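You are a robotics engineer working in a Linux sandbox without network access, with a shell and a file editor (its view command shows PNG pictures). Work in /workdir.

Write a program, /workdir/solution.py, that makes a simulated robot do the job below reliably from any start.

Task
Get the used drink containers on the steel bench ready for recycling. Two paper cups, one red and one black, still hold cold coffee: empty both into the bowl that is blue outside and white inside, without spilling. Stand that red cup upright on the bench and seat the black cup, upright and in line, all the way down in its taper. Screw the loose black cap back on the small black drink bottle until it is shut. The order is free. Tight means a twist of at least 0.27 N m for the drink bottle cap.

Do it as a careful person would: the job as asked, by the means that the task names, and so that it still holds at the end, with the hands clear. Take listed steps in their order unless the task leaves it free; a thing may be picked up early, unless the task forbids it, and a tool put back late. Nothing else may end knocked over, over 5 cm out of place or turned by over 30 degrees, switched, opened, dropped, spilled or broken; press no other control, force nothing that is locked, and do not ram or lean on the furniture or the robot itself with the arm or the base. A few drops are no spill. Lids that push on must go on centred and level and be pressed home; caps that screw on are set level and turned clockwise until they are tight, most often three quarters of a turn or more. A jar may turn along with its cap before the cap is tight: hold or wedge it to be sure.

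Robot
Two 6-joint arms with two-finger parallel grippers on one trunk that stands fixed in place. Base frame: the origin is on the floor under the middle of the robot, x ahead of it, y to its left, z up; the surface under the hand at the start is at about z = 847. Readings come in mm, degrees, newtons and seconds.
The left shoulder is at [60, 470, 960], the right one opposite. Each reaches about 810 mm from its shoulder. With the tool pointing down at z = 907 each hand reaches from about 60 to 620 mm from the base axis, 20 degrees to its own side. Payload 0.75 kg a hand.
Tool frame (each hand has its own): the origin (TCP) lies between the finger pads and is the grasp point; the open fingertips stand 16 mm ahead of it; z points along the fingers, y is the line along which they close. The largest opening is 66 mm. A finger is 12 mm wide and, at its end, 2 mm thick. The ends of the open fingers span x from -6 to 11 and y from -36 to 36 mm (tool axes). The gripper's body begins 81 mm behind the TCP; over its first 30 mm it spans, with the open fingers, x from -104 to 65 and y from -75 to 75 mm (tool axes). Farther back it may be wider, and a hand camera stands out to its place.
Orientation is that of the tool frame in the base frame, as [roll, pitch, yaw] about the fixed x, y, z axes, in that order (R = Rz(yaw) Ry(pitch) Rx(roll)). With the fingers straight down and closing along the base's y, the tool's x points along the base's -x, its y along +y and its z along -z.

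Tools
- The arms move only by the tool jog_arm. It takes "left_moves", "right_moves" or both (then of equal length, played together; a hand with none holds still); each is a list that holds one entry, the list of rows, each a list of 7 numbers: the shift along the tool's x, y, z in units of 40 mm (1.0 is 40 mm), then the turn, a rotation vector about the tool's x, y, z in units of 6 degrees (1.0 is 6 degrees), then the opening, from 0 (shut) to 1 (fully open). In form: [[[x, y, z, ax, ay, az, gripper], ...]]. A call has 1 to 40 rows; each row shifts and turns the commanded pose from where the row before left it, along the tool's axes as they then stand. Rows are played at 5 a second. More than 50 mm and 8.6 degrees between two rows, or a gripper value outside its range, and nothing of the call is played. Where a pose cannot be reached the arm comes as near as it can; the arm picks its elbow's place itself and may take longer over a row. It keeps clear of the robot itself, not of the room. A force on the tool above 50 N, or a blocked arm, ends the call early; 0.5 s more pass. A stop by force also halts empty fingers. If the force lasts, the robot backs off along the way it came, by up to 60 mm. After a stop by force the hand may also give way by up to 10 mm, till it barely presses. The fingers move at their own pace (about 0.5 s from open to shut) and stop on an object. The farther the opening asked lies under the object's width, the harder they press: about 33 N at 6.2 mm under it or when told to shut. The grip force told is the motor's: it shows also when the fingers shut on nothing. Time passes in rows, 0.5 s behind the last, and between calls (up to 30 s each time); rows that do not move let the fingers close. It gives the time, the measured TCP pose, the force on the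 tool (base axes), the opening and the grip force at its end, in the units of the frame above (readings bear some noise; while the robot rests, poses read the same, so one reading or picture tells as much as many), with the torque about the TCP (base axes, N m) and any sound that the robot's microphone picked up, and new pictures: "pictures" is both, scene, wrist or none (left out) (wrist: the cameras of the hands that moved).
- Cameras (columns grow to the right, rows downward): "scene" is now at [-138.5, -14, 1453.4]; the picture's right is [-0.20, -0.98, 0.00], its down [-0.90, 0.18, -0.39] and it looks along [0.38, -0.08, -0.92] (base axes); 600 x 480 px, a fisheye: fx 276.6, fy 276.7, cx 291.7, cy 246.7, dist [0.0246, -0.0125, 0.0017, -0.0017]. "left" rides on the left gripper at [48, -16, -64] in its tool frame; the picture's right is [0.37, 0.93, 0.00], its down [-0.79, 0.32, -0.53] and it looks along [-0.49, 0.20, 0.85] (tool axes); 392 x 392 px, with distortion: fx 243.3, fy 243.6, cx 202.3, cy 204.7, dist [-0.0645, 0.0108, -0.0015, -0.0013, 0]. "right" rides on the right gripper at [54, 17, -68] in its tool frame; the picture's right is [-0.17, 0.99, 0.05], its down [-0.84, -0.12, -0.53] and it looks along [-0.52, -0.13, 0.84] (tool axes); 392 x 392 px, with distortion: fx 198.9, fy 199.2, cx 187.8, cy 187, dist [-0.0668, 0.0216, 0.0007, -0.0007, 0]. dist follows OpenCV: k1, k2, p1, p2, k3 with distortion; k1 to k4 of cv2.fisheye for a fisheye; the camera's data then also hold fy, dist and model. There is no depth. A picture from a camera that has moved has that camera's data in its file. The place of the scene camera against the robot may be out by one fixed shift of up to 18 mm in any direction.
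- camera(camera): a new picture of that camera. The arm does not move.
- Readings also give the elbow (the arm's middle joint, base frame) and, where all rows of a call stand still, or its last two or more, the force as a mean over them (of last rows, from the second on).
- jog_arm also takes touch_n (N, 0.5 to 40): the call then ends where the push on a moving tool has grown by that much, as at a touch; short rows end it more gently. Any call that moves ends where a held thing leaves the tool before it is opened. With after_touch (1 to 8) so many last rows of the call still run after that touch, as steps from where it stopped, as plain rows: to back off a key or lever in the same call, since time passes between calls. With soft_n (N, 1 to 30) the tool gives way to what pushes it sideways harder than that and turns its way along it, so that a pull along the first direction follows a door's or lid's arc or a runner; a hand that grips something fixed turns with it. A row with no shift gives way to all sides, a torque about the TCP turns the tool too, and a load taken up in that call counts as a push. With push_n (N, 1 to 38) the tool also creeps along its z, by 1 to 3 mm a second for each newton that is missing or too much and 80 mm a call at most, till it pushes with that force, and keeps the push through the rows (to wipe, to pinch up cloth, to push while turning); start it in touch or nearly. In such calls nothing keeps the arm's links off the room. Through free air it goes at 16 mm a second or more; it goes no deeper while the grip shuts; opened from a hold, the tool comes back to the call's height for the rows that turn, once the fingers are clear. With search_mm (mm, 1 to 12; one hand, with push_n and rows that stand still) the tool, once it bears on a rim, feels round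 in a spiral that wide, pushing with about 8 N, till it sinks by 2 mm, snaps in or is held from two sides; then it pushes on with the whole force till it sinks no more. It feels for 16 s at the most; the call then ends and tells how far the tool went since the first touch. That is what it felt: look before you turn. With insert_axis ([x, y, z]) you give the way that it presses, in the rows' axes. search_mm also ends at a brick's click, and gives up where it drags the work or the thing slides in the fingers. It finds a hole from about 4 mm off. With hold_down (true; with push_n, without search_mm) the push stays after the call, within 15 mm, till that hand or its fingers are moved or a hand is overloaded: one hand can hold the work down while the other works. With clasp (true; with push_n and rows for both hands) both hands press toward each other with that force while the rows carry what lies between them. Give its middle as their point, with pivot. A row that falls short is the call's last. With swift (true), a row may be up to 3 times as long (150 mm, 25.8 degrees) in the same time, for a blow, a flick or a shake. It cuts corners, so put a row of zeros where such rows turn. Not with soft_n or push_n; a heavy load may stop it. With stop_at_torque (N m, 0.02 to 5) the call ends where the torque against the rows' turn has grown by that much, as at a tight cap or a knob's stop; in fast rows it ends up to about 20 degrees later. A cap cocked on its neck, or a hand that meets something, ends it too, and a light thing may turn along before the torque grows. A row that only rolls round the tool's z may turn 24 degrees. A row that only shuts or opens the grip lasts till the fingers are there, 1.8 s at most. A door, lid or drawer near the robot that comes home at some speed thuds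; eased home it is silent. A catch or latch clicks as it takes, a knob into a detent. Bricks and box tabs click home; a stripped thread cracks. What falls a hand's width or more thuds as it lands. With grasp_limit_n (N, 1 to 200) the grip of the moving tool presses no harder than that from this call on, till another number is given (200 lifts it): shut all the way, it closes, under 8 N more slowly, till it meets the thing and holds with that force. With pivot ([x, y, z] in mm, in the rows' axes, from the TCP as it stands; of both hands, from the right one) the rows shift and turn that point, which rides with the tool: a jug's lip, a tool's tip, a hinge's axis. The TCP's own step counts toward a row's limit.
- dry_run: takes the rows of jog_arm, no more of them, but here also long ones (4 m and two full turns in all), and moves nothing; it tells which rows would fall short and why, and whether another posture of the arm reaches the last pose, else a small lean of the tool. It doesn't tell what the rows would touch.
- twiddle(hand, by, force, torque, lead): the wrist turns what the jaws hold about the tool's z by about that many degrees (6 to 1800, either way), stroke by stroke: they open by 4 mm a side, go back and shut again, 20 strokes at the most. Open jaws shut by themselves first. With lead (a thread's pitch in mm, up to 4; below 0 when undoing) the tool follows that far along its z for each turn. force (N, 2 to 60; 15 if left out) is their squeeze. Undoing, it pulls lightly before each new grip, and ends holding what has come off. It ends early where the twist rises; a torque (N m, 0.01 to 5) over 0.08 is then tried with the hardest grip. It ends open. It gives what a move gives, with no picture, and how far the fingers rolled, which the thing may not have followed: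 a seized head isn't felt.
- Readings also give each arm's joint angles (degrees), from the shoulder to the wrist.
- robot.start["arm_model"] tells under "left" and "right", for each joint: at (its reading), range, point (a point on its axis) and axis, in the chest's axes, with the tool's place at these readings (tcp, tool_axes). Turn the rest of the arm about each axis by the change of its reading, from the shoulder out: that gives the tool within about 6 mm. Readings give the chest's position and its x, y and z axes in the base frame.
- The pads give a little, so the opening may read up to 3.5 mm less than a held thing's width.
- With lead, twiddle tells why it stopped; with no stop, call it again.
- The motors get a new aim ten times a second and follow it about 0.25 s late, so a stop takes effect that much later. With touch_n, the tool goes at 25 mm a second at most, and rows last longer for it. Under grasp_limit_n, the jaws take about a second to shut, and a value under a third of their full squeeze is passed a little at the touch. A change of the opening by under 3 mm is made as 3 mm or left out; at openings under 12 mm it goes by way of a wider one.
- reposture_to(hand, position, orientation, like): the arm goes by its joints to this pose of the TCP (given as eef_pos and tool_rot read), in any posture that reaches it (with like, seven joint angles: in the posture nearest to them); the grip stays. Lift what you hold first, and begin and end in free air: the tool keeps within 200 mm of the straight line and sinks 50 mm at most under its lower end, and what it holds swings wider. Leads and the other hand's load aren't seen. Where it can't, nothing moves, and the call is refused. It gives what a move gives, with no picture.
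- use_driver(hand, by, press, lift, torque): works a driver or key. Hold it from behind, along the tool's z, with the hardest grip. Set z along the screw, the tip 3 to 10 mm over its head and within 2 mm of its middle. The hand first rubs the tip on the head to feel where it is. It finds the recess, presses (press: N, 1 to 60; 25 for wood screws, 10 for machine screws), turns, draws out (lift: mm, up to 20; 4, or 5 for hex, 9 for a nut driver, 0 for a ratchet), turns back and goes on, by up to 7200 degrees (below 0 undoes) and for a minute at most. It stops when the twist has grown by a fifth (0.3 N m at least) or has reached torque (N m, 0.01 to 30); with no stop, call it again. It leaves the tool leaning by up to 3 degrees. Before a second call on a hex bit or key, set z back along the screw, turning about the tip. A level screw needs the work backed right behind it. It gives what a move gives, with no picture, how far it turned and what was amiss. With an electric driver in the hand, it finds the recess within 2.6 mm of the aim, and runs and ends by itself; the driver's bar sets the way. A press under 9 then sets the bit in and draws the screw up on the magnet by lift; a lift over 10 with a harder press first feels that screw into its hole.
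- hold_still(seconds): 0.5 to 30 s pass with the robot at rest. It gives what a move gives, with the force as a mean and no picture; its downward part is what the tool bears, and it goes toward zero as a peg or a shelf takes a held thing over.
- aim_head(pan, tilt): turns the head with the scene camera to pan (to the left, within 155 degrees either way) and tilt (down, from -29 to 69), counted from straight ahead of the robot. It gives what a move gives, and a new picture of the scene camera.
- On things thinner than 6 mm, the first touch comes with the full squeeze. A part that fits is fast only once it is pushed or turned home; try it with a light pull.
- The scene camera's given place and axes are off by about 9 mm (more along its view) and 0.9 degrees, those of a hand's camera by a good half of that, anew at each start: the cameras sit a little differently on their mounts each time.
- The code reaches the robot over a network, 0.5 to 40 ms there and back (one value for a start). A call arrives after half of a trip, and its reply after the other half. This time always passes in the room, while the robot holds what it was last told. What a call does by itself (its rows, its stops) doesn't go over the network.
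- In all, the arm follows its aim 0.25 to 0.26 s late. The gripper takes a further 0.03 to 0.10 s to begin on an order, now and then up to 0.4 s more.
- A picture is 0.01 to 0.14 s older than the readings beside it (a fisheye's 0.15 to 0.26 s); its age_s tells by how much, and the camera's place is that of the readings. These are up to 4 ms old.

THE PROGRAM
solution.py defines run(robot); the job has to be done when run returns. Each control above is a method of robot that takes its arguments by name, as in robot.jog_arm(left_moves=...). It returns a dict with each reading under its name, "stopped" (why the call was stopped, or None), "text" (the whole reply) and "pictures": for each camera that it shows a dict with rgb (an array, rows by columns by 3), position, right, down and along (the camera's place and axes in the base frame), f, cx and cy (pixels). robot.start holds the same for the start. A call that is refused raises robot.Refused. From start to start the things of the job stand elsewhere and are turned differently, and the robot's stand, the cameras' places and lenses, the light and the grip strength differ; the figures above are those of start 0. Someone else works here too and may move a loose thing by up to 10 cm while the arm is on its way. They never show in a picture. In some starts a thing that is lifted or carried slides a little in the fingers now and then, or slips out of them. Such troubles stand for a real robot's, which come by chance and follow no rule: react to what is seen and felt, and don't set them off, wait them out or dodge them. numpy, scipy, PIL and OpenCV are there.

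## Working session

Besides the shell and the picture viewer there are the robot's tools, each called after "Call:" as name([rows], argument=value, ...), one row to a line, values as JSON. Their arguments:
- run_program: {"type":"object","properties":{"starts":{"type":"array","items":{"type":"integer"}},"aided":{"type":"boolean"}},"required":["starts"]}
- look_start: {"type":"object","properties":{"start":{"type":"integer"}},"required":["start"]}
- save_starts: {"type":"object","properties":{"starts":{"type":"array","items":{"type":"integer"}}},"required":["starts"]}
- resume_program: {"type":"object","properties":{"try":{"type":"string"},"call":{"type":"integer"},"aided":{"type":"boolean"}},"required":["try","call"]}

Start 0 reads:
clock: 0.0
left_eef_pos: [302.5, 185.8, 1161.5]
left_tool_rot: [179.4, -0.5, -180.0]
left_contact_force: [-0.1, 0.3, -0.7]
left_moment: [0.0, -0.04, 0.03]
left_finger_gap: 66.1
left_finger_force: 0.2
left_joint angles: [49.5, 7.4, 0.0, 60.7, 0.0, 112.6, 49.5]
left_elbow: [124.0, 396.0, 1250.1]
right_eef_pos: [267.5, -112.8, 1161.2]
right_tool_rot: [-179.3, -0.4, 180.0]
right_contact_force: [-0.5, -1.2, -0.9]
right_moment: [0.11, -0.02, 0.03]
right_finger_gap: 66.1
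right_finger_force: 0.1
right_joint angles: [59.9, 17.5, 0.0, 46.3, 0.0, 117.1, 59.8]
right_elbow: [134.1, -343.1, 1228.1]
chest position: [0.1, 0.0, 960.1]
chest axes: [[1.0, 0.0, 0.0], [0.0, 1.0, 0.0], [0.0, 0.0, 1.0]]
head pan, tilt: [-11.5, 67.2]
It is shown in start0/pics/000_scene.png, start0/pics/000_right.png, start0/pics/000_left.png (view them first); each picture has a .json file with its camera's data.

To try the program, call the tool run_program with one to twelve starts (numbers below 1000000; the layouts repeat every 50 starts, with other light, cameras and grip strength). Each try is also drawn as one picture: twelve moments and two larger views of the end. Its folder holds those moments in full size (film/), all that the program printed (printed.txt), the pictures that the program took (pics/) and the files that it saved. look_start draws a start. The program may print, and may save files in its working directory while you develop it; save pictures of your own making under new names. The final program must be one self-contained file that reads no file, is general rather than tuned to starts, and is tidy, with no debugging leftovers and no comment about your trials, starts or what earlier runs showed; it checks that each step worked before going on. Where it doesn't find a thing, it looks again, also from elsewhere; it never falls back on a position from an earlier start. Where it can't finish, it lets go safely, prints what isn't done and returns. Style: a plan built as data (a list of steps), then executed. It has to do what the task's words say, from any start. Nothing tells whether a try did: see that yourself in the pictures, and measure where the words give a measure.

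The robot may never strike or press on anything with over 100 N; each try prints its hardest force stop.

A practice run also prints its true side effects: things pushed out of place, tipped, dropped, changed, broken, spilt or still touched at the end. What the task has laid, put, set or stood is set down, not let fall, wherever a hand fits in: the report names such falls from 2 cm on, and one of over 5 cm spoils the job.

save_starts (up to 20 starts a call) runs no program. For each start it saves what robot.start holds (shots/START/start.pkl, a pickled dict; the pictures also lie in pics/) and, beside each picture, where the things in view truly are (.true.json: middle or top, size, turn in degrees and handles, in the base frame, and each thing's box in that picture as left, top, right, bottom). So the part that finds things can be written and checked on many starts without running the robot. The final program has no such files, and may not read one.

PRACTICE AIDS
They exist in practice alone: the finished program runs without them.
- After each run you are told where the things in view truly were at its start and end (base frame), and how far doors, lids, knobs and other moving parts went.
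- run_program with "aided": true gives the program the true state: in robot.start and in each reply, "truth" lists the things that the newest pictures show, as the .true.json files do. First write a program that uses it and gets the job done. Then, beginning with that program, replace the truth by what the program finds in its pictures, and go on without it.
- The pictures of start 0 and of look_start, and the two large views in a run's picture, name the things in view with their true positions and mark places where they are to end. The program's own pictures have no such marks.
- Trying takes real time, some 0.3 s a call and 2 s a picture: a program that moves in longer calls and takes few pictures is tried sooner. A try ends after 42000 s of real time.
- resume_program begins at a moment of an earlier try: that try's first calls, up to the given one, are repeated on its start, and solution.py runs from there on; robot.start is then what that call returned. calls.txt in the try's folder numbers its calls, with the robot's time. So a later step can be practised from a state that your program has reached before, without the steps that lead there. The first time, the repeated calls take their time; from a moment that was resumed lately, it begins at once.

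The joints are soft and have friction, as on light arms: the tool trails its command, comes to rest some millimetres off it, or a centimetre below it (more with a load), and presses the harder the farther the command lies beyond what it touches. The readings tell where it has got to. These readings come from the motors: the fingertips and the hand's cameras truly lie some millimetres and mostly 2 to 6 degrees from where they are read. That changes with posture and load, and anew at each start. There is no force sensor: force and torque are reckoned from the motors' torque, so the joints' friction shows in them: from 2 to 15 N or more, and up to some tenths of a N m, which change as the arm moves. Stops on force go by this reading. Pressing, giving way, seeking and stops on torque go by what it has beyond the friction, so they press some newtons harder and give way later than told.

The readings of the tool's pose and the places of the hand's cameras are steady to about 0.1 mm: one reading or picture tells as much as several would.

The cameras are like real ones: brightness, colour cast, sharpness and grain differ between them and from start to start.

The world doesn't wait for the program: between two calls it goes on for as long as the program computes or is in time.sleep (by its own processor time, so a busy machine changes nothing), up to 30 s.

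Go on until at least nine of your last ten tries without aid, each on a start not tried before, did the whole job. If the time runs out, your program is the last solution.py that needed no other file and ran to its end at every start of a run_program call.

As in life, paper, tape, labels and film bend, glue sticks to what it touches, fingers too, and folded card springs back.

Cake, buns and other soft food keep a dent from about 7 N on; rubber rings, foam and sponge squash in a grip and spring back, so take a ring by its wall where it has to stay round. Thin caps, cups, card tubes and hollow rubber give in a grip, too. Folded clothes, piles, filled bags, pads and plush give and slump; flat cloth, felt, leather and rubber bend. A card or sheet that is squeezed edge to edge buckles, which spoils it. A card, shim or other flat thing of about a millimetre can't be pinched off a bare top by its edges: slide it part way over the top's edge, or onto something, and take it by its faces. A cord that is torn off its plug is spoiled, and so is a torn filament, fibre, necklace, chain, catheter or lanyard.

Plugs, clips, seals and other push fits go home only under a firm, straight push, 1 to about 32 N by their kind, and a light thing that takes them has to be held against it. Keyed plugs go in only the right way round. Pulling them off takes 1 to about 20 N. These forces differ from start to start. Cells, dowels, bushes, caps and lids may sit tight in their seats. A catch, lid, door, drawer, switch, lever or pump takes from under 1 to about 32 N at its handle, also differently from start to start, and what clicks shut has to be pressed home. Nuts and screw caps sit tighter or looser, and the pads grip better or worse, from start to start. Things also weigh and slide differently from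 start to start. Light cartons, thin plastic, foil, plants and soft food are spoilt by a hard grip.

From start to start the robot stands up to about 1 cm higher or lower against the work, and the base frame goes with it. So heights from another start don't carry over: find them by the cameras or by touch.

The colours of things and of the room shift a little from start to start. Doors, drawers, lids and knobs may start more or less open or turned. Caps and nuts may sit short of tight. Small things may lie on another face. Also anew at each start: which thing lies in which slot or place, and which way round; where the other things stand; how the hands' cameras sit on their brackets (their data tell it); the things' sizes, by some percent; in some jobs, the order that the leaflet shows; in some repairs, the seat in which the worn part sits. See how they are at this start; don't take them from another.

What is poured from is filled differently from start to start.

```bash
cd /workdir; ls -laR . | head -50; for f in start0/pics/*.json; do echo $f; cat $f; echo; done; nproc; python3 -c "import cv2, scipy, numpy; print(cv2.__version__, scipy.__version__, numpy.__version__)"; pip list 2>/dev/null
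```

```text
.:
total 16
drwxr-xr-x  4 agent agent 4096 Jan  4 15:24 .
drwxr-xr-x 22 root  root  4096 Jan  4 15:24 ..
drwxr-xr-x  2 agent agent 4096 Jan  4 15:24 pics
drwxr-xr-x  3 agent agent 4096 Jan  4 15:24 start0

./pics:
total 8
drwxr-xr-x 2 agent agent 4096 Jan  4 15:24 .
drwxr-xr-x 4 agent agent 4096 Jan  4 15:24 ..

./start0:
total 12
drwxr-xr-x 3 agent agent 4096 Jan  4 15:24 .
drwxr-xr-x 4 agent agent 4096 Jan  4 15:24 ..
drwxr-xr-x 2 agent agent 4096 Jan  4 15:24 pics

./start0/pics:
total 808
drwxr-xr-x 2 agent agent   4096 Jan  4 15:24 .
drwxr-xr-x 3 agent agent   4096 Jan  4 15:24 ..
-rw-r--r-- 1 agent agent    275 Jan  1  1970 000_left.json
-rw-r--r-- 1 agent agent 208381 Jan  1  1970 000_left.png
-rw-r--r-- 1 agent agent    276 Jan  1  1970 000_right.json
-rw-r--r-- 1 agent agent 221846 Jan  1  1970 000_right.png
-rw-r--r-- 1 agent agent    273 Jan  1  1970 000_scene.json
-rw-r--r-- 1 agent agent 372526 Jan  1  1970 000_scene.png
start0/pics/000_left.json
{"position": [254.6, 167.6, 1224.6], "right": [-0.3713, 0.9284, 0.0124], "down": [0.7945, 0.3108, 0.5217], "along": [0.4805, 0.2036, -0.853], "f": 243.3, "cx": 202.3, "cy": 204.7, "fy": 243.6, "dist": [-0.0645, 0.0108, -0.0015, -0.0013, 0], "model": "radial", "age_s": 0.029}
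start0/pics/000_right.json
{"position": [213.9, -95.8, 1228.4], "right": [0.1657, 0.9844, -0.0596], "down": [0.8406, -0.1094, 0.5306], "along": [0.5157, -0.138, -0.8455], "f": 198.9, "cx": 187.8, "cy": 187.0, "fy": 199.2, "dist": [-0.0668, 0.0216, 0.0007, -0.0007, 0], "model": "radial", "age_s": 0.044}
start0/pics/000_scene.json
{"position": [-138.5, -14.0, 1453.4], "right": [-0.2001, -0.9798, 0.0], "down": [-0.9031, 0.1845, -0.3878], "along": [0.38, -0.0776, -0.9217], "f": 276.6, "cx": 291.7, "cy": 246.7, "fy": 276.7, "dist": [0.0246, -0.0125, 0.0017, -0.0017], "model": "fisheye", "age_s": 0.224}
2
4.12.0 1.16.1 2.3.5
```

View /workdir/start0/pics/000_scene.png

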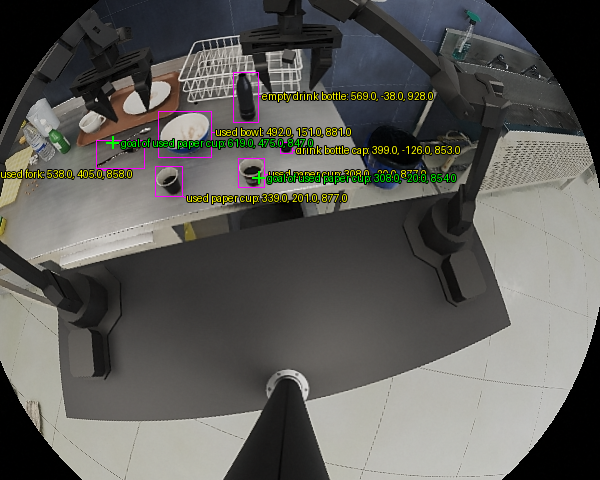

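View /workdir/start0/pics/000_right.png

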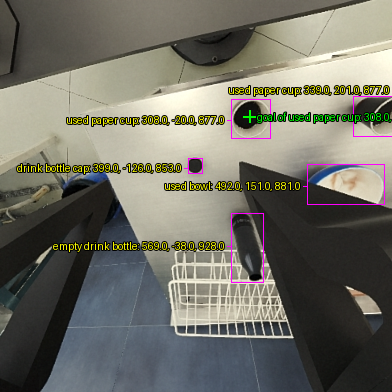

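View /workdir/start0/pics/000_left.png

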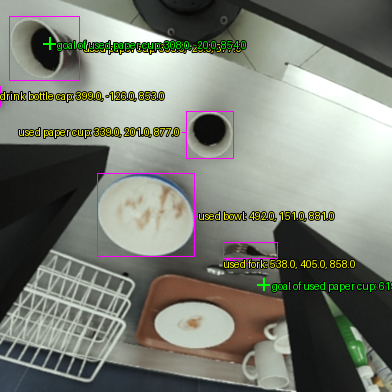

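Call:
save_starts(starts=[0,1,2,3,4,5,6,7,8,9,10,11,12,13,14,15,16,17,18,19])

```text
shots/0: start.pkl, pics/000_scene.true.json, pics/000_right.true.json, pics/000_left.true.json
shots/1: start.pkl, pics/000_scene.true.json, pics/000_right.true.json, pics/000_left.true.json
shots/2: start.pkl, pics/000_scene.true.json, pics/000_right.true.json, pics/000_left.true.json
shots/3: start.pkl, pics/000_scene.true.json, pics/000_right.true.json, pics/000_left.true.json
shots/4: start.pkl, pics/000_scene.true.json, pics/000_right.true.json, pics/000_left.true.json
shots/5: start.pkl, pics/000_scene.true.json, pics/000_right.true.json, pics/000_left.true.json
shots/6: start.pkl, pics/000_scene.true.json, pics/000_right.true.json, pics/000_left.true.json
shots/7: start.pkl, pics/000_scene.true.json, pics/000_right.true.json, pics/000_left.true.json
shots/8: start.pkl, pics/000_scene.true.json, pics/000_right.true.json, pics/000_left.true.json
shots/9: start.pkl, pics/000_scene.true.json, pics/000_right.true.json, pics/000_left.true.json
shots/10: start.pkl, pics/000_scene.true.json, pics/000_right.true.json, pics/000_left.true.json
shots/11: start.pkl, pics/000_scene.true.json, pics/000_right.true.json, pics/000_left.true.json
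shots/12: start.pkl, pics/000_scene.true.json, pics/000_right.true.json, pics/000_left.true.json
shots/13: start.pkl, pics/000_scene.true.json, pics/000_right.true.json, pics/000_left.true.json
shots/14: start.pkl, pics/000_scene.true.json, pics/000_right.true.json, pics/000_left.true.json
shots/15: start.pkl, pics/000_scene.true.json, pics/000_right.true.json, pics/000_left.true.json
shots/16: start.pkl, pics/000_scene.true.json, pics/000_right.true.json, pics/000_left.true.json
shots/17: start.pkl, pics/000_scene.true.json, pics/000_right.true.json, pics/000_left.true.json
shots/18: start.pkl, pics/000_scene.true.json, pics/000_right.true.json, pics/000_left.true.json
shots/19: start.pkl, pics/000_scene.true.json, pics/000_right.true.json, pics/000_left.true.json
```

```bash
cd /workdir; ls; ls shots/0 shots/0/pics; cat shots/0/pics/*scene.true.json
```

```text
pics
shots
start0
shots/0:
pics
start.pkl

shots/0/pics:
000_left.json
000_left.png
000_left.true.json
000_right.json
000_right.png
000_right.true.json
000_scene.json
000_scene.png
000_scene.true.json
{"time_s": 0.0, "things": [{"name": "used paper cup", "centre": [308.0, -20.0, 877.0], "size": [57.0, 54.0, 58.0], "yaw": 144.0, "tilt": 0, "foot_top_z": [847.0, 906.0], "box": [238, 158, 264, 187]}, {"name": "used bowl", "centre": [492.0, 151.0, 881.0], "size": [150.0, 148.0, 68.0], "yaw": 179.0, "tilt": 0, "foot_top_z": [847.0, 915.0], "box": [158, 111, 211, 157]}, {"name": "steel bench top", "top": [619.0, 475.0, 847.0], "size": [1590.0, 736.0], "yaw": -89.0}, {"name": "used paper cup", "centre": [339.0, 201.0, 877.0], "size": [57.0, 54.0, 58.0], "yaw": -5.0, "tilt": 0, "foot_top_z": [847.0, 906.0], "box": [155, 166, 182, 196]}, {"name": "empty drink bottle", "centre": [569.0, -38.0, 928.0], "size": [50.0, 50.0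, 162.0], "yaw": -125.0, "tilt": 0, "foot_top_z": [847.0, 1009.0], "box": [233, 72, 258, 122]}, {"name": "drink bottle cap", "centre": [399.0, -126.0, 853.0], "size": [31.0, 30.0, 12.0], "yaw": -89.0, "tilt": 0, "foot_top_z": [847.0, 859.0], "box": [280, 142, 292, 153]}, {"name": "used fork", "centre": [538.0, 405.0, 858.0], "size": [195.0, 25.0, 22.0], "yaw": -83.0, "tilt": 0, "foot_top_z": [847.0, 869.0], "handles": [[534.0, 432.0, 854.0]], "box": [96, 140, 144, 168]}]}
```

Call:
save_starts(starts=[20,21,22,23,24,25,26,27,28,29,30,31,32,33,34,35,36,37,38,39])

```text
shots/20: start.pkl, pics/000_scene.true.json, pics/000_right.true.json, pics/000_left.true.json
shots/21: start.pkl, pics/000_scene.true.json, pics/000_right.true.json, pics/000_left.true.json
shots/22: start.pkl, pics/000_scene.true.json, pics/000_right.true.json, pics/000_left.true.json
shots/23: start.pkl, pics/000_scene.true.json, pics/000_right.true.json, pics/000_left.true.json
shots/24: start.pkl, pics/000_scene.true.json, pics/000_right.true.json, pics/000_left.true.json
shots/25: start.pkl, pics/000_scene.true.json, pics/000_right.true.json, pics/000_left.true.json
shots/26: start.pkl, pics/000_scene.true.json, pics/000_right.true.json, pics/000_left.true.json
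shots/27: start.pkl, pics/000_scene.true.json, pics/000_right.true.json, pics/000_left.true.json
shots/28: start.pkl, pics/000_scene.true.json, pics/000_right.true.json, pics/000_left.true.json
shots/29: start.pkl, pics/000_scene.true.json, pics/000_right.true.json, pics/000_left.true.json
shots/30: start.pkl, pics/000_scene.true.json, pics/000_right.true.json, pics/000_left.true.json
shots/31: start.pkl, pics/000_scene.true.json, pics/000_right.true.json, pics/000_left.true.json
shots/32: start.pkl, pics/000_scene.true.json, pics/000_right.true.json, pics/000_left.true.json
shots/33: start.pkl, pics/000_scene.true.json, pics/000_right.true.json, pics/000_left.true.json
shots/34: start.pkl, pics/000_scene.true.json, pics/000_right.true.json, pics/000_left.true.json
shots/35: start.pkl, pics/000_scene.true.json, pics/000_right.true.json, pics/000_left.true.json
shots/36: start.pkl, pics/000_scene.true.json, pics/000_right.true.json, pics/000_left.true.json
shots/37: start.pkl, pics/000_scene.true.json, pics/000_right.true.json, pics/000_left.true.json
shots/38: start.pkl, pics/000_scene.true.json, pics/000_right.true.json, pics/000_left.true.json
shots/39: start.pkl, pics/000_scene.true.json, pics/000_right.true.json, pics/000_left.true.json
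```

```bash
cd /workdir; cat > summ.py <<'E'
import json,pickle,glob,sys
import numpy as np
for s in range(0,40):
    try: d=pickle.load(open(f'shots/{s}/start.pkl','rb'))
    except Exception as e: continue
    T=json.load(open(f'shots/{s}/pics/000_scene.true.json'))['things']
    print(s, d['head pan, tilt'], d['left_eef_pos'], d['right_eef_pos'])
    for t in T:
        print('    ',t['name'],t.get('centre',t.get('top')),t['size'],t['yaw'],t.get('tilt'),t.get('foot_top_z'))
E
python3 summ.py | head -170; python3 -c "
import pickle
d=pickle.load(open('shots/0/start.pkl','rb'))
for k,v in d.items():
    if k!='pictures': print(k,':',v)
print({k:{a:(b if a!='rgb' else b.shape) for a,b in v.items()} for k,v in d['pictures'].items()})
"
```

```text
0 [-11.5, 67.2] [302.5, 185.8, 1161.5] [267.5, -112.8, 1161.2]
     used paper cup [308.0, -20.0, 877.0] [57.0, 54.0, 58.0] 144.0 0 [847.0, 906.0]
     used bowl [492.0, 151.0, 881.0] [150.0, 148.0, 68.0] 179.0 0 [847.0, 915.0]
     steel bench top [619.0, 475.0, 847.0] [1590.0, 736.0] -89.0 None None
     used paper cup [339.0, 201.0, 877.0] [57.0, 54.0, 58.0] -5.0 0 [847.0, 906.0]
     empty drink bottle [569.0, -38.0, 928.0] [50.0, 50.0, 162.0] -125.0 0 [847.0, 1009.0]
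     drink bottle cap [399.0, -126.0, 853.0] [31.0, 30.0, 12.0] -89.0 0 [847.0, 859.0]
     used fork [538.0, 405.0, 858.0] [195.0, 25.0, 22.0] -83.0 0 [847.0, 869.0]
1 [-3.2, 47.1] [299.9, 469.7, 1158.4] [281.3, -214.7, 1161.8]
     used paper cup [411.0, -175.0, 876.0] [57.0, 54.0, 58.0] -163.0 0 [847.0, 906.0]
     used bowl [578.0, -50.0, 881.0] [150.0, 148.0, 68.0] -165.0 0 [847.0, 915.0]
     steel bench top [612.0, 367.0, 847.0] [1590.0, 736.0] -84.0 None None
     used paper cup [319.0, 200.0, 876.0] [57.0, 54.0, 58.0] 97.0 0 [847.0, 906.0]
     empty drink bottle [544.0, -228.0, 928.0] [50.0, 50.0, 162.0] -96.0 0 [847.0, 1009.0]
     drink bottle cap [422.0, -254.0, 853.0] [31.0, 30.0, 12.0] -54.0 0 [847.0, 859.0]
stopped : None
text : clock: 0.0
left_eef_pos: [302.5, 185.8, 1161.5]
left_tool_rot: [179.4, -0.5, -180.0]
left_contact_force: [-0.1, 0.3, -0.7]
left_moment: [0.0, -0.04, 0.03]
left_finger_gap: 66.1
left_finger_force: 0.2
left_joint angles: [49.5, 7.4, 0.0, 60.7, 0.0, 112.6, 49.5]
left_elbow: [124.0, 396.0, 1250.1]
right_eef_pos: [267.5, -112.8, 1161.2]
right_tool_rot: [-179.3, -0.4, 180.0]
right_contact_force: [-0.5, -1.2, -0.9]
right_moment: [0.11, -0.02, 0.03]
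right_finger_gap: 66.1
right_finger_force: 0.1
right_joint angles: [59.9, 17.5, 0.0, 46.3, 0.0, 117.1, 59.8]
right_elbow: [134.1, -343.1, 1228.1]
chest position: [0.1, 0.0, 960.1]
chest axes: [[1.0, 0.0, 0.0], [0.0, 1.0, 0.0], [0.0, 0.0, 1.0]]
head pan, tilt: [-11.5, 67.2]
clock : 0.0
left_eef_pos : [302.5, 185.8, 1161.5]
left_tool_rot : [179.4, -0.5, -180.0]
left_contact_force : [-0.1, 0.3, -0.7]
left_moment : [0.0, -0.04, 0.03]
left_finger_gap : 66.1
left_finger_force : 0.2
left_joint angles : [49.5, 7.4, 0.0, 60.7, 0.0, 112.6, 49.5]
left_elbow : [124.0, 396.0, 1250.1]
right_eef_pos : [267.5, -112.8, 1161.2]
right_tool_rot : [-179.3, -0.4, 180.0]
right_contact_force : [-0.5, -1.2, -0.9]
right_moment : [0.11, -0.02, 0.03]
right_finger_gap : 66.1
right_finger_force : 0.1
right_joint angles : [59.9, 17.5, 0.0, 46.3, 0.0, 117.1, 59.8]
right_elbow : [134.1, -343.1, 1228.1]
chest position : [0.1, 0.0, 960.1]
chest axes : [[1.0, 0.0, 0.0], [0.0, 1.0, 0.0], [0.0, 0.0, 1.0]]
head pan, tilt : [-11.5, 67.2]
arm_model : {'left': {'at': [49.53, 7.44, 0.0, 60.75, 0.0, 112.6, 49.49], 'range': [[-175.0, 175.0], [-104.0, 70.0], [0.0, 0.0], [2.0, 178.0], [-175.0, 175.0], [-105.0, 126.0], [-175.0, 175.0]], 'point': [[60.0, 470.0, -48.1], [60.0, 470.0, 0.0], [60.0, 470.0, 0.0], [123.5, 395.5, 289.8], [244.0, 254.3, 364.1], [304.3, 183.7, 401.3], [303.4, 184.7, 296.5]], 'axis': [[0.0, 0.0, -1.0], [0.7608, 0.649, 0.0], [0.0, 0.0, 0.0], [0.7608, 0.649, 0.0], [-0.6025, 0.7063, -0.3717], [0.7608, 0.649, 0.0], [0.0088, -0.0104, 0.9999]], 'slides': [False, False, False, False, False, False, False], 'tcp': [302.6, 185.7, 201.6], 'tool_axes': [[-1.0, 0.0, 0.008], [0.0, 0.9999, 0.0104], [-0.008, 0.0104, -0.9999]]}, 'right': {'at': [59.87, 17.49, 0.0, 46.26, 0.01, 117.08, 59.84], 'range': [[-175.0,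 175.0], [-104.0, 70.0], [0.0, 0.0], [2.0, 178.0], [-175.0, 175.0], [-105.0, 126.0], [-175.0, 175.0]], 'point': [[60.0, -470.0, -48.0], [60.0, -470.0, 0.0], [60.0, -470.0, 0.0], [133.8, -342.9, 268.2], [223.8, -187.8, 356.7], [268.8, -110.2, 400.9], [268.1, -111.5, 296.2]], 'axis': [[0.0, 0.0, 1.0], [-0.8649, 0.502, 0.0], [0.0, 0.0, 0.0], [-0.8649, 0.502, 0.0], [0.4502, 0.7757, 0.4424], [-0.8649, 0.5019, 0.0001], [-0.0073, -0.0124, -0.9999]], 'slides': [False, False, False, False, False, False, False], 'tcp': [267.4, -112.7, 201.2], 'tool_axes': [[-1.0, 0.0003, 0.0065], [0.0002, 0.9999, -0.0124], [-0.0065, -0.0124, -0.9999]]}}
{'scene': {'position': array([-138.5,  -14. , 1453.4]), 'right': array([-0.2001, -0.9798,  0.    ]), 'down': array([-0.9031,  0.1845, -0.3878]), 'along': array([ 0.38  , -0.0776, -0.9217]), 'f': 276.6, 'cx': 291.7, 'cy': 246.7, 'fy': 276.7, 'dist': array([ 0.0246, -0.0125,  0.0017, -0.0017]), 'model': 'fisheye', 'age_s': 0.224, 'rgb': (480, 600, 3)}, 'right': {'position': array([ 213.9,  -95.8, 1228.4]), 'right': array([ 0.1657,  0.9844, -0.0596]), 'down': array([ 0.8406, -0.1094,  0.5306]), 'along': array([ 0.5157, -0.138 , -0.8455]), 'f': 198.9, 'cx': 187.8, 'cy': 187.0, 'fy': 199.2, 'dist': array([-0.0668,  0.0216,  0.0007, -0.0007,  0.    ]), 'model': 'radial', 'age_s': 0.044, 'rgb': (392, 392, 3)}, 'left': {'position': array([ 254.6,  167.6, 1224.6]), 'right': array([-0.3713,  0.9284,  0.0124]), 'down': array([0.7945, 0.3108, 0.5217]), 'along': array([ 0.4805,  0.2036, -0.853 ]), 'f': 243.3, 'cx': 202.3, 'cy': 204.7, 'fy': 243.6, 'dist': array([-0.0645,  0.0108, -0.0015, -0.0013,  0.    ]), 'model': 'radial', 'age_s': 0.029, 'rgb': (392, 392, 3)}}Traceback (most recent call last):
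  File "/workdir/summ.py", line 9, in <module>
    print('    ',t['name'],t.get('centre',t.get('top')),t['size'],t['yaw'],t.get('tilt'),t.get('foot_top_z'))
                                                        ~^^^^^^^^
KeyError: 'size'
```

```bash
cd /workdir; cat > summ.py <<'E'
import json,pickle,glob,sys
import numpy as np
for s in range(0,50):
    try: d=pickle.load(open(f'shots/{s}/start.pkl','rb'))
    except Exception as e: continue
    T=json.load(open(f'shots/{s}/pics/000_scene.true.json'))['things']
    print(s, d['head pan, tilt'], d['left_eef_pos'], d['right_eef_pos'], d['chest position'], d['pictures']['scene']['position'], [round(d['pictures'][c]['f']) for c in d['pictures']])
    print('    ',' | '.join(f"{t['name'].split()[-1]} {[int(x) for x in t.get('centre',t.get('top',[]))]}" for t in T))
E
python3 summ.py; cat shots/1/pics/000_scene.true.json
```

```text
0 [-11.5, 67.2] [302.5, 185.8, 1161.5] [267.5, -112.8, 1161.2] [0.1, 0.0, 960.1] [-138.5  -14.  1453.4] [277, 199, 243]
     cup [308, -20, 877] | bowl [492, 151, 881] | top [619, 475, 847] | cup [339, 201, 877] | bottle [569, -38, 928] | cap [399, -126, 853] | fork [538, 405, 858]
1 [-3.2, 47.1] [299.9, 469.7, 1158.4] [281.3, -214.7, 1161.8] [-0.0, -0.1, 959.8] [-106.6   -5.7 1483.4] [303, 240, 190]
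     cup [411, -175, 876] | bowl [578, -50, 881] | top [612, 367, 847] | cup [319, 200, 876] | bottle [544, -228, 928] | cap [422, -254, 853] | pump [671, 601, 1006] | fork [490, 279, 858] | lid [668, 695, 1057]
2 [-8.3, 52.9] [300.5, 469.4, 1170.4] [257.5, -133.9, 1173.7] [-0.1, 0.1, 960.2] [-115.2  -13.4 1473.7] [298, 235, 217]
     cup [480, 131, 888] | bowl [546, 9, 893] | top [1023, 182, 859] | cup [605, 222, 888] | bottle [455, -240, 940] | cap [447, -66, 865]
3 [-29.3, 49.9] [254.1, 139.9, 1172.6] [300.2, -469.8, 1158.0] [0.1, 0.0, 960.0] [-122.6  -47.5 1478.7] [278, 231, 225]
     cup [364, -37, 888] | bowl [501, 147, 893] | top [598, 476, 859] | cup [309, 114, 888] | bottle [435, -44, 940] | cap [377, -128, 865] | fork [448, 394, 870]
4 [7.5, 60.0] [300.3, 469.6, 1157.7] [284.7, -211.6, 1158.4] [0.1, -0.1, 960.0] [-125.7   10.7 1462.9] [295, 242, 209]
     cup [323, -223, 873] | bowl [500, 40, 878] | top [687, 345, 844] | cup [327, 11, 873] | bottle [455, -241, 925] | cap [397, -208, 850] | fork [501, 252, 855]
5 [-11.4, 24.6] [300.4, 470.4, 1165.6] [304.7, -181.2, 1170.0] [-0.1, -0.1, 959.9] [ -89.1  -23.7 1527.5] [290, 253, 202]
     cup [440, 13, 884] | bowl [567, -59, 889] | top [639, 445, 855] | cup [445, 196, 884] | bottle [529, -199, 936] | cap [470, -166, 861]
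6 [-12.5, 61.2] [305.0, 181.7, 1169.8] [300.0, -470.5, 1157.0] [0.1, -0.0, 959.9] [-128.8  -17.3 1461.2] [284, 245, 232]
     cup [269, 52, 885] | bowl [451, 71, 890] | top [613, 487, 856] | cup [352, 268, 885] | bottle [307, -66, 937] | fork [438, 398, 867] | cap [384, -96, 862] | teaspoon [538, 414, 863]
7 [3.7, 42.4] [265.0, 116.7, 1165.8] [269.4, -108.2, 1165.5] [0.1, -0.0, 960.2] [-101.2    6.9 1491.9] [271, 213, 262]
     cup [411, -1, 881] | bowl [592, -1, 885] | top [730, 446, 851] | cup [373, 134, 881] | bottle [592, -137, 932] | cap [437, -108, 857]
8 [17.6, 24.4] [268.5, 110.9, 1170.7] [266.7, -114.7, 1170.0] [-0.1, 0.0, 960.2] [ -92.3   36.3 1527.8] [266, 188, 188]
     cup [434, -6, 886] | bowl [588, 49, 890] | top [706, 490, 856] | cup [403, 159, 886] | bottle [459, -149, 937] | cap [537, -120, 862]
9 [-12.7, 46.2] [269.4, 108.1, 1173.0] [270.4, -105.1, 1173.0] [0.0, 0.0, 960.0] [-107.8  -22.3 1485.1] [269, 214, 245]
     cup [437, 59, 889] | bowl [661, 136, 894] | top [721, 500, 860] | cup [426, 167, 889] | bottle [722, -173, 941] | cap [515, -112, 866]
10 [-28.8, 36.0] [300.2, 470.2, 1157.2] [276.5, -222.2, 1157.0] [-0.0, -0.0, 960.1] [-108.6  -54.2 1504.2] [298, 234, 244]
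     cup [308, -139, 872] | bowl [556, -20, 876] | top [658, 370, 842] | cup [415, -19, 872] | bottle [588, -178, 923] | cap [383, -207, 848]
11 [6.1, 63.1] [296.3, 195.3, 1167.9] [300.0, -470.2, 1157.4] [-0.1, -0.1, 960.1] [-130.4    8.3 1458.6] [296, 204, 248]
     cup [515, 90, 882] | bowl [535, 267, 887] | top [617, 669, 853] | cup [369, 197, 882] | bottle [542, -8, 934] | cap [434, 49, 859]
12 [-20.1, 30.1] [263.8, 121.3, 1154.2] [271.1, -103.2, 1154.5] [0.0, 0.1, 960.1] [ -97.1  -40.3 1516.1] [276, 208, 232]
     cup [336, -66, 870] | bowl [476, 53, 875] | top [606, 523, 841] | cup [345, 252, 870] | bottle [530, -171, 922] | cap [398, -94, 847]
13 [-28.2, 33.0] [300.0, 469.6, 1169.5] [278.9, -218.6, 1172.7] [0.0, 0.1, 960.0] [-105.7  -54.4 1510.2] [259, 212, 237]
     cup [312, -62, 887] | bowl [531, -49, 892] | top [618, 431, 858] | cup [334, 62, 887] | bottle [619, -241, 939] | cap [390, -169, 864] | fork [495, 287, 869]
14 [-4.5, 36.0] [300.0, 470.0, 1161.7] [252.9, -141.3, 1165.2] [-0.0, 0.1, 960.2] [ -94.9   -8.8 1504.3] [275, 222, 206]
     cup [450, -87, 880] | bowl [611, -13, 885] | top [744, 341, 851] | cup [415, 154, 880] | bottle [523, -200, 932] | cap [446, -212, 857]
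15 [9.1, 45.0] [300.4, 469.7, 1167.4] [301.0, -187.3, 1172.6] [-0.1, 0.2, 960.1] [-105.3   16.3 1487.2] [288, 192, 225]
     cup [362, -140, 887] | bowl [514, 55, 892] | top [727, 402, 858] | cup [355, 72, 887] | bottle [521, -251, 939] | cap [437, -159, 864]
16 [5.5, 24.1] [300.4, 470.2, 1156.9] [265.6, -116.9, 1159.4] [0.1, -0.1, 960.0] [ -87.    11.7 1528.6] [270, 231, 202]
     cup [417, -89, 874] | bowl [553, 11, 879] | top [639, 407, 845] | cup [387, 253, 874] | bottle [615, -150, 926] | cap [413, -183, 851] | fork [531, 306, 856]
17 [-31.8, 67.0] [300.7, 469.9, 1167.3] [275.3, -223.5, 1170.3] [-0.0, 0.0, 960.1] [-147.3  -37.  1453.6] [274, 241, 205]
     cup [282, -101, 885] | bowl [512, 30, 889] | top [634, 399, 855] | cup [332, 12, 885] | bottle [490, -264, 936] | cap [343, -178, 861] | fork [487, 254, 866]
18 [5.6, 32.2] [276.1, 90.6, 1161.6] [262.7, -123.7, 1161.1] [-0.2, -0.0, 960.0] [ -92.    11.3 1511.8] [303, 237, 203]
     cup [327, 75, 877] | bowl [560, 55, 882] | top [642, 428, 848] | cup [323, 185, 877] | bottle [479, -195, 929] | cap [415, -181, 854]
19 [-32.7, 28.1] [300.4, 470.6, 1160.3] [280.4, -217.4, 1164.2] [0.1, 0.0, 960.0] [-107.5  -63.9 1520.1] [284, 216, 241]
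     cup [326, -104, 879] | bowl [480, -39, 884] | top [613, 401, 850] | cup [383, 129, 879] | bottle [506, -198, 931] | cap [372, -204, 856] | fork [453, 290, 860] | teaspoon [555, 281, 857]
20 [-16.3, 62.9] [300.0, 469.6, 1166.6] [284.8, -210.9, 1170.9] [-0.1, -0.0, 959.9] [-132.8  -21.7 1458.9] [311, 230, 195]
     cup [352, -44, 885] | bowl [517, 66, 890] | top [627, 389, 856] | cup [290, 156, 885] | bottle [504, -285, 937] | cap [396, -214, 862] | fork [456, 300, 867]
21 [1.3, 27.0] [276.2, 89.9, 1159.9] [255.3, -138.7, 1160.4] [-0.2, 0.1, 959.9] [ -88.1    2.7 1522.3] [282, 224, 252]
     cup [450, -40, 875] | bowl [585, -35, 880] | top [710, 409, 846] | cup [446, 185, 875] | bottle [494, -268, 927] | cap [429, -167, 852] | fork [565, 288, 857]
22 [3.8, 36.7] [301.1, 469.9, 1169.4] [257.7, -134.4, 1171.7] [-0.2, 0.2, 960.1] [ -95.5    7.4 1502.8] [280, 206, 190]
     cup [288, -96, 886] | bowl [511, 65, 891] | top [647, 445, 857] | cup [326, 157, 886] | bottle [558, -215, 938] | cap [358, -117, 863] | fork [522, 271, 868]
23 [-26.7, 68.5] [276.7, 87.9, 1167.1] [254.9, -138.6, 1168.0] [-0.0, -0.1, 960.1] [-146.7  -30.3 1451.8] [289, 229, 233]
     cup [334, 10, 882] | bowl [509, 42, 887] | top [662, 378, 853] | cup [341, 170, 882] | bottle [535, -211, 934] | cap [413, -196, 859] | fork [495, 297, 864]
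24 [-13.1, 53.9] [276.7, 88.7, 1154.4] [303.2, -183.5, 1154.8] [-0.1, -0.0, 960.1] [-118.   -20.8 1472.2] [296, 213, 224]
     cup [373, -75, 870] | bowl [544, 92, 875] | top [692, 407, 841] | cup [372, 67, 870] | bottle [498, -272, 922] | cap [373, -156, 847]
25 [-10.1, 41.8] [265.4, 117.8, 1162.1] [304.5, -182.4, 1161.4] [-0.2, 0.1, 959.9] [-101.9  -18.7 1493.1] [289, 228, 191]
     cup [385, -58, 877] | bowl [537, 31, 882] | top [673, 488, 848] | cup [410, 282, 877] | bottle [499, -194, 929] | cap [460, -113, 854]
26 [-9.8, 30.6] [275.8, 90.3, 1164.6] [299.4, -189.3, 1165.4] [-0.1, 0.0, 960.3] [ -92.  -20. 1515.] [265, 201, 203]
     cup [355, -28, 880] | bowl [551, 5, 885] | top [645, 356, 851] | cup [413, 121, 880] | bottle [459, -178, 932] | cap [456, -243, 857] | fork [532, 283, 862]
27 [-30.0, 66.5] [279.7, 78.9, 1159.2] [270.4, -105.0, 1159.8] [-0.0, -0.3, 960.1] [-145.4  -35.6 1454.3] [288, 215, 194]
     cup [321, 31, 875] | bowl [476, 28, 880] | top [635, 426, 846] | cup [340, 132, 875] | bottle [452, -119, 927] | cap [385, -168, 852] | fork [461, 322, 857] | teaspoon [548, 274, 853]
28 [-0.9, 46.3] [278.7, 82.5, 1160.4] [287.1, -207.6, 1162.5] [-0.0, 0.1, 960.0] [-105.5   -1.5 1485. ] [268, 198, 233]
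     cup [323, -119, 876] | bowl [534, 71, 881] | top [650, 337, 847] | cup [411, 195, 876] | bottle [532, -237, 928] | cap [355, -237, 853] | fork [516, 287, 858]
29 [-27.5, 65.3] [267.3, 113.4, 1163.0] [266.8, -114.1, 1162.6] [0.1, -0.0, 960.0] [-142.1  -33.7 1455.7] [276, 202, 241]
     cup [370, -29, 878] | bowl [551, 41, 883] | top [638, 413, 849] | cup [432, 215, 878] | bottle [534, -154, 930] | cap [361, -157, 855]
30 [-30.8, 68.8] [273.0, 99.6, 1165.8] [254.7, -139.6, 1165.7] [0.0, -0.1, 960.1] [-149.4  -34.3 1451.5] [281, 212, 222]
     cup [377, 59, 881] | bowl [505, 46, 886] | top [630, 439, 852] | cup [360, 213, 881] | bottle [536, -213, 933] | cap [379, -160, 858]
31 [19.1, 47.9] [276.8, 87.9, 1154.0] [272.1, -100.1, 1154.2] [0.0, 0.0, 959.9] [-113.    32.6 1482.1] [285, 191, 198]
     cup [461, 90, 870] | bowl [569, 28, 874] | top [709, 422, 840] | cup [527, 269, 870] | bottle [555, -182, 921] | cap [391, -142, 846]
32 [-4.5, 23.2] [300.2, 469.7, 1170.2] [283.0, -213.9, 1173.2] [-0.0, 0.1, 960.1] [ -86.5   -9.4 1530.5] [286, 214, 244]
     cup [372, -37, 887] | bowl [519, -20, 892] | top [652, 393, 858] | cup [431, 179, 887] | bottle [386, -257, 939] | cap [376, -180, 864] | fork [478, 264, 869]
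33 [-13.7, 59.3] [262.5, 124.4, 1170.7] [254.9, -138.4, 1170.7] [-0.0, -0.0, 960.1] [-126.2  -19.7 1464. ] [274, 213, 211]
     cup [365, -13, 886] | bowl [547, 106, 891] | top [625, 435, 857] | cup [339, 213, 886] | bottle [510, -189, 938] | cap [410, -173, 863]
34 [13.8, 44.4] [300.1, 470.4, 1157.0] [259.0, -130.8, 1157.5] [-0.1, -0.0, 960.1] [-106.1   24.7 1488.4] [276, 194, 200]
     cup [370, -148, 873] | bowl [552, 81, 878] | top [616, 451, 844] | cup [375, 158, 873] | bottle [540, -210, 925] | cap [444, -166, 850] | fork [526, 286, 854]
35 [20.2, 68.8] [278.6, 81.4, 1161.7] [260.3, -128.0, 1162.8] [0.0, 0.2, 960.1] [-144.    23.2 1451.5] [276, 234, 210]
     cup [284, 48, 877] | bowl [442, -62, 882] | top [620, 395, 848] | cup [376, 280, 877] | bottle [568, -153, 929] | cap [356, -178, 854] | fork [520, 327, 859]
36 [-13.1, 28.9] [300.3, 470.3, 1158.3] [298.5, -294.2, 1157.6] [0.0, -0.1, 960.1] [ -92.2  -26.6 1518.5] [302, 257, 191]
     cup [266, -55, 872] | bowl [517, -148, 877] | top [636, 400, 843] | cup [358, 171, 872] | bottle [540, -352, 924] | cap [363, -168, 849]
37 [22.6, 64.4] [300.3, 469.8, 1158.0] [260.4, -127.4, 1163.8] [-0.1, -0.0, 960.2] [-137.9   28.7 1457. ] [301, 237, 253]
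     cup [359, -90, 879] | bowl [453, 70, 884] | top [669, 442, 850] | cup [369, 264, 879] | bottle [539, -143, 931] | cap [414, -153, 856] | fork [498, 347, 861]
38 [-17.7, 61.4] [273.2, 98.9, 1163.3] [299.3, -190.6, 1163.4] [0.0, -0.0, 959.8] [-131.1  -24.2 1460.9] [286, 221, 243]
     cup [396, -16, 878] | bowl [620, 43, 883] | top [641, 467, 849] | cup [328, 120, 878] | bottle [700, -211, 930] | cap [456, -152, 855]
39 [-2.0, 41.2] [262.3, 125.2, 1173.5] [263.6, -122.6, 1173.9] [0.0, -0.1, 960.2] [ -99.7   -3.6 1494.2] [298, 191, 219]
     cup [346, 12, 889] | bowl [538, 116, 893] | top [660, 423, 859] | cup [395, 253, 889] | bottle [517, -184, 940] | cap [367, -130, 865]
{"time_s": 0.0, "things": [{"name": "used paper cup", "centre": [411.0, -175.0, 876.0], "size": [57.0, 54.0, 58.0], "yaw": -163.0, "tilt": 0, "foot_top_z": [847.0, 906.0], "box": [350, 221, 372, 251]}, {"name": "used bowl", "centre": [578.0, -50.0, 881.0], "size": [150.0, 148.0, 68.0], "yaw": -165.0, "tilt": 0, "foot_top_z": [847.0, 915.0], "box": [282, 172, 334, 213]}, {"name": "steel bench top", "top": [612.0, 367.0, 847.0], "size": [1590.0, 736.0], "yaw": -84.0}, {"name": "used paper cup", "centre": [319.0, 200.0, 876.0], "size": [57.0, 54.0, 58.0], "yaw": 97.0, "tilt": 0, "foot_top_z": [847.0, 906.0], "box": [199, 254, 224, 286]}, {"name": "empty drink bottle", "centre": [544.0, -228.0, 928.0], "size": [50.0, 50.0, 162.0], "yaw": -96.0, "tilt": 0, "foot_top_z": [847.0, 1009.0], "box": [359, 163, 383, 216]}, {"name": "drink bottle cap", "centre": [422.0, -254.0, 853.0], "size": [31.0, 30.0, 12.0], "yaw": -54.0, "tilt": 0, "foot_top_z": [847.0, 859.0], "box": [380, 234, 391, 244]}, {"name": "pump bottle of dish soap pump", "centre": [671.0, 601.0, 1006.0], "handles": [[666.0, 593.0, 1012.0]], "moves":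 "slides", "axis": [0.0, 0.0, -1.0], "now": -0.0, "shut_open": [0.0, 13.0], "box": [107, 157, 119, 170]}, {"name": "used fork", "centre": [490.0, 279.0, 858.0], "size": [195.0, 25.0, 22.0], "yaw": -53.0, "tilt": 0, "foot_top_z": [847.0, 869.0], "handles": [[473.0, 300.0, 854.0]], "box": [170, 209, 227, 248]}, {"name": "lid", "centre": [668.0, 695.0, 1057.0], "size": [32.0, 32.0, 13.0], "yaw": -84.0, "tilt": 0, "foot_top_z": [1051.0, 1064.0], "box": [84, 151, 93, 160]}]}
```

```bash
cd /workdir; mkdir -p tmp; python3 -c "
import cv2,numpy as np
ims=[cv2.imread(f'shots/{s}/pics/000_scene.png') for s in range(1,10)]
cv2.imwrite('tmp/m1.png',np.vstack([np.hstack(ims[i*3:i*3+3]) for i in range(3)]))
ims=[cv2.imread(f'shots/{s}/pics/000_{c}.png') for s in range(1,9) for c in ('left','right')]
print([i.shape for i in ims])
cv2.imwrite('tmp/m2.png',np.vstack([np.hstack(ims[i*4:i*4+4]) for i in range(4)]))
"
```

```text
[(392, 392, 3), (392, 392, 3), (392, 392, 3), (392, 392, 3), (392, 392, 3), (392, 392, 3), (392, 392, 3), (392, 392, 3), (392, 392, 3), (392, 392, 3), (392, 392, 3), (392, 392, 3), (392, 392, 3), (392, 392, 3), (392, 392, 3), (392, 392, 3)]
```

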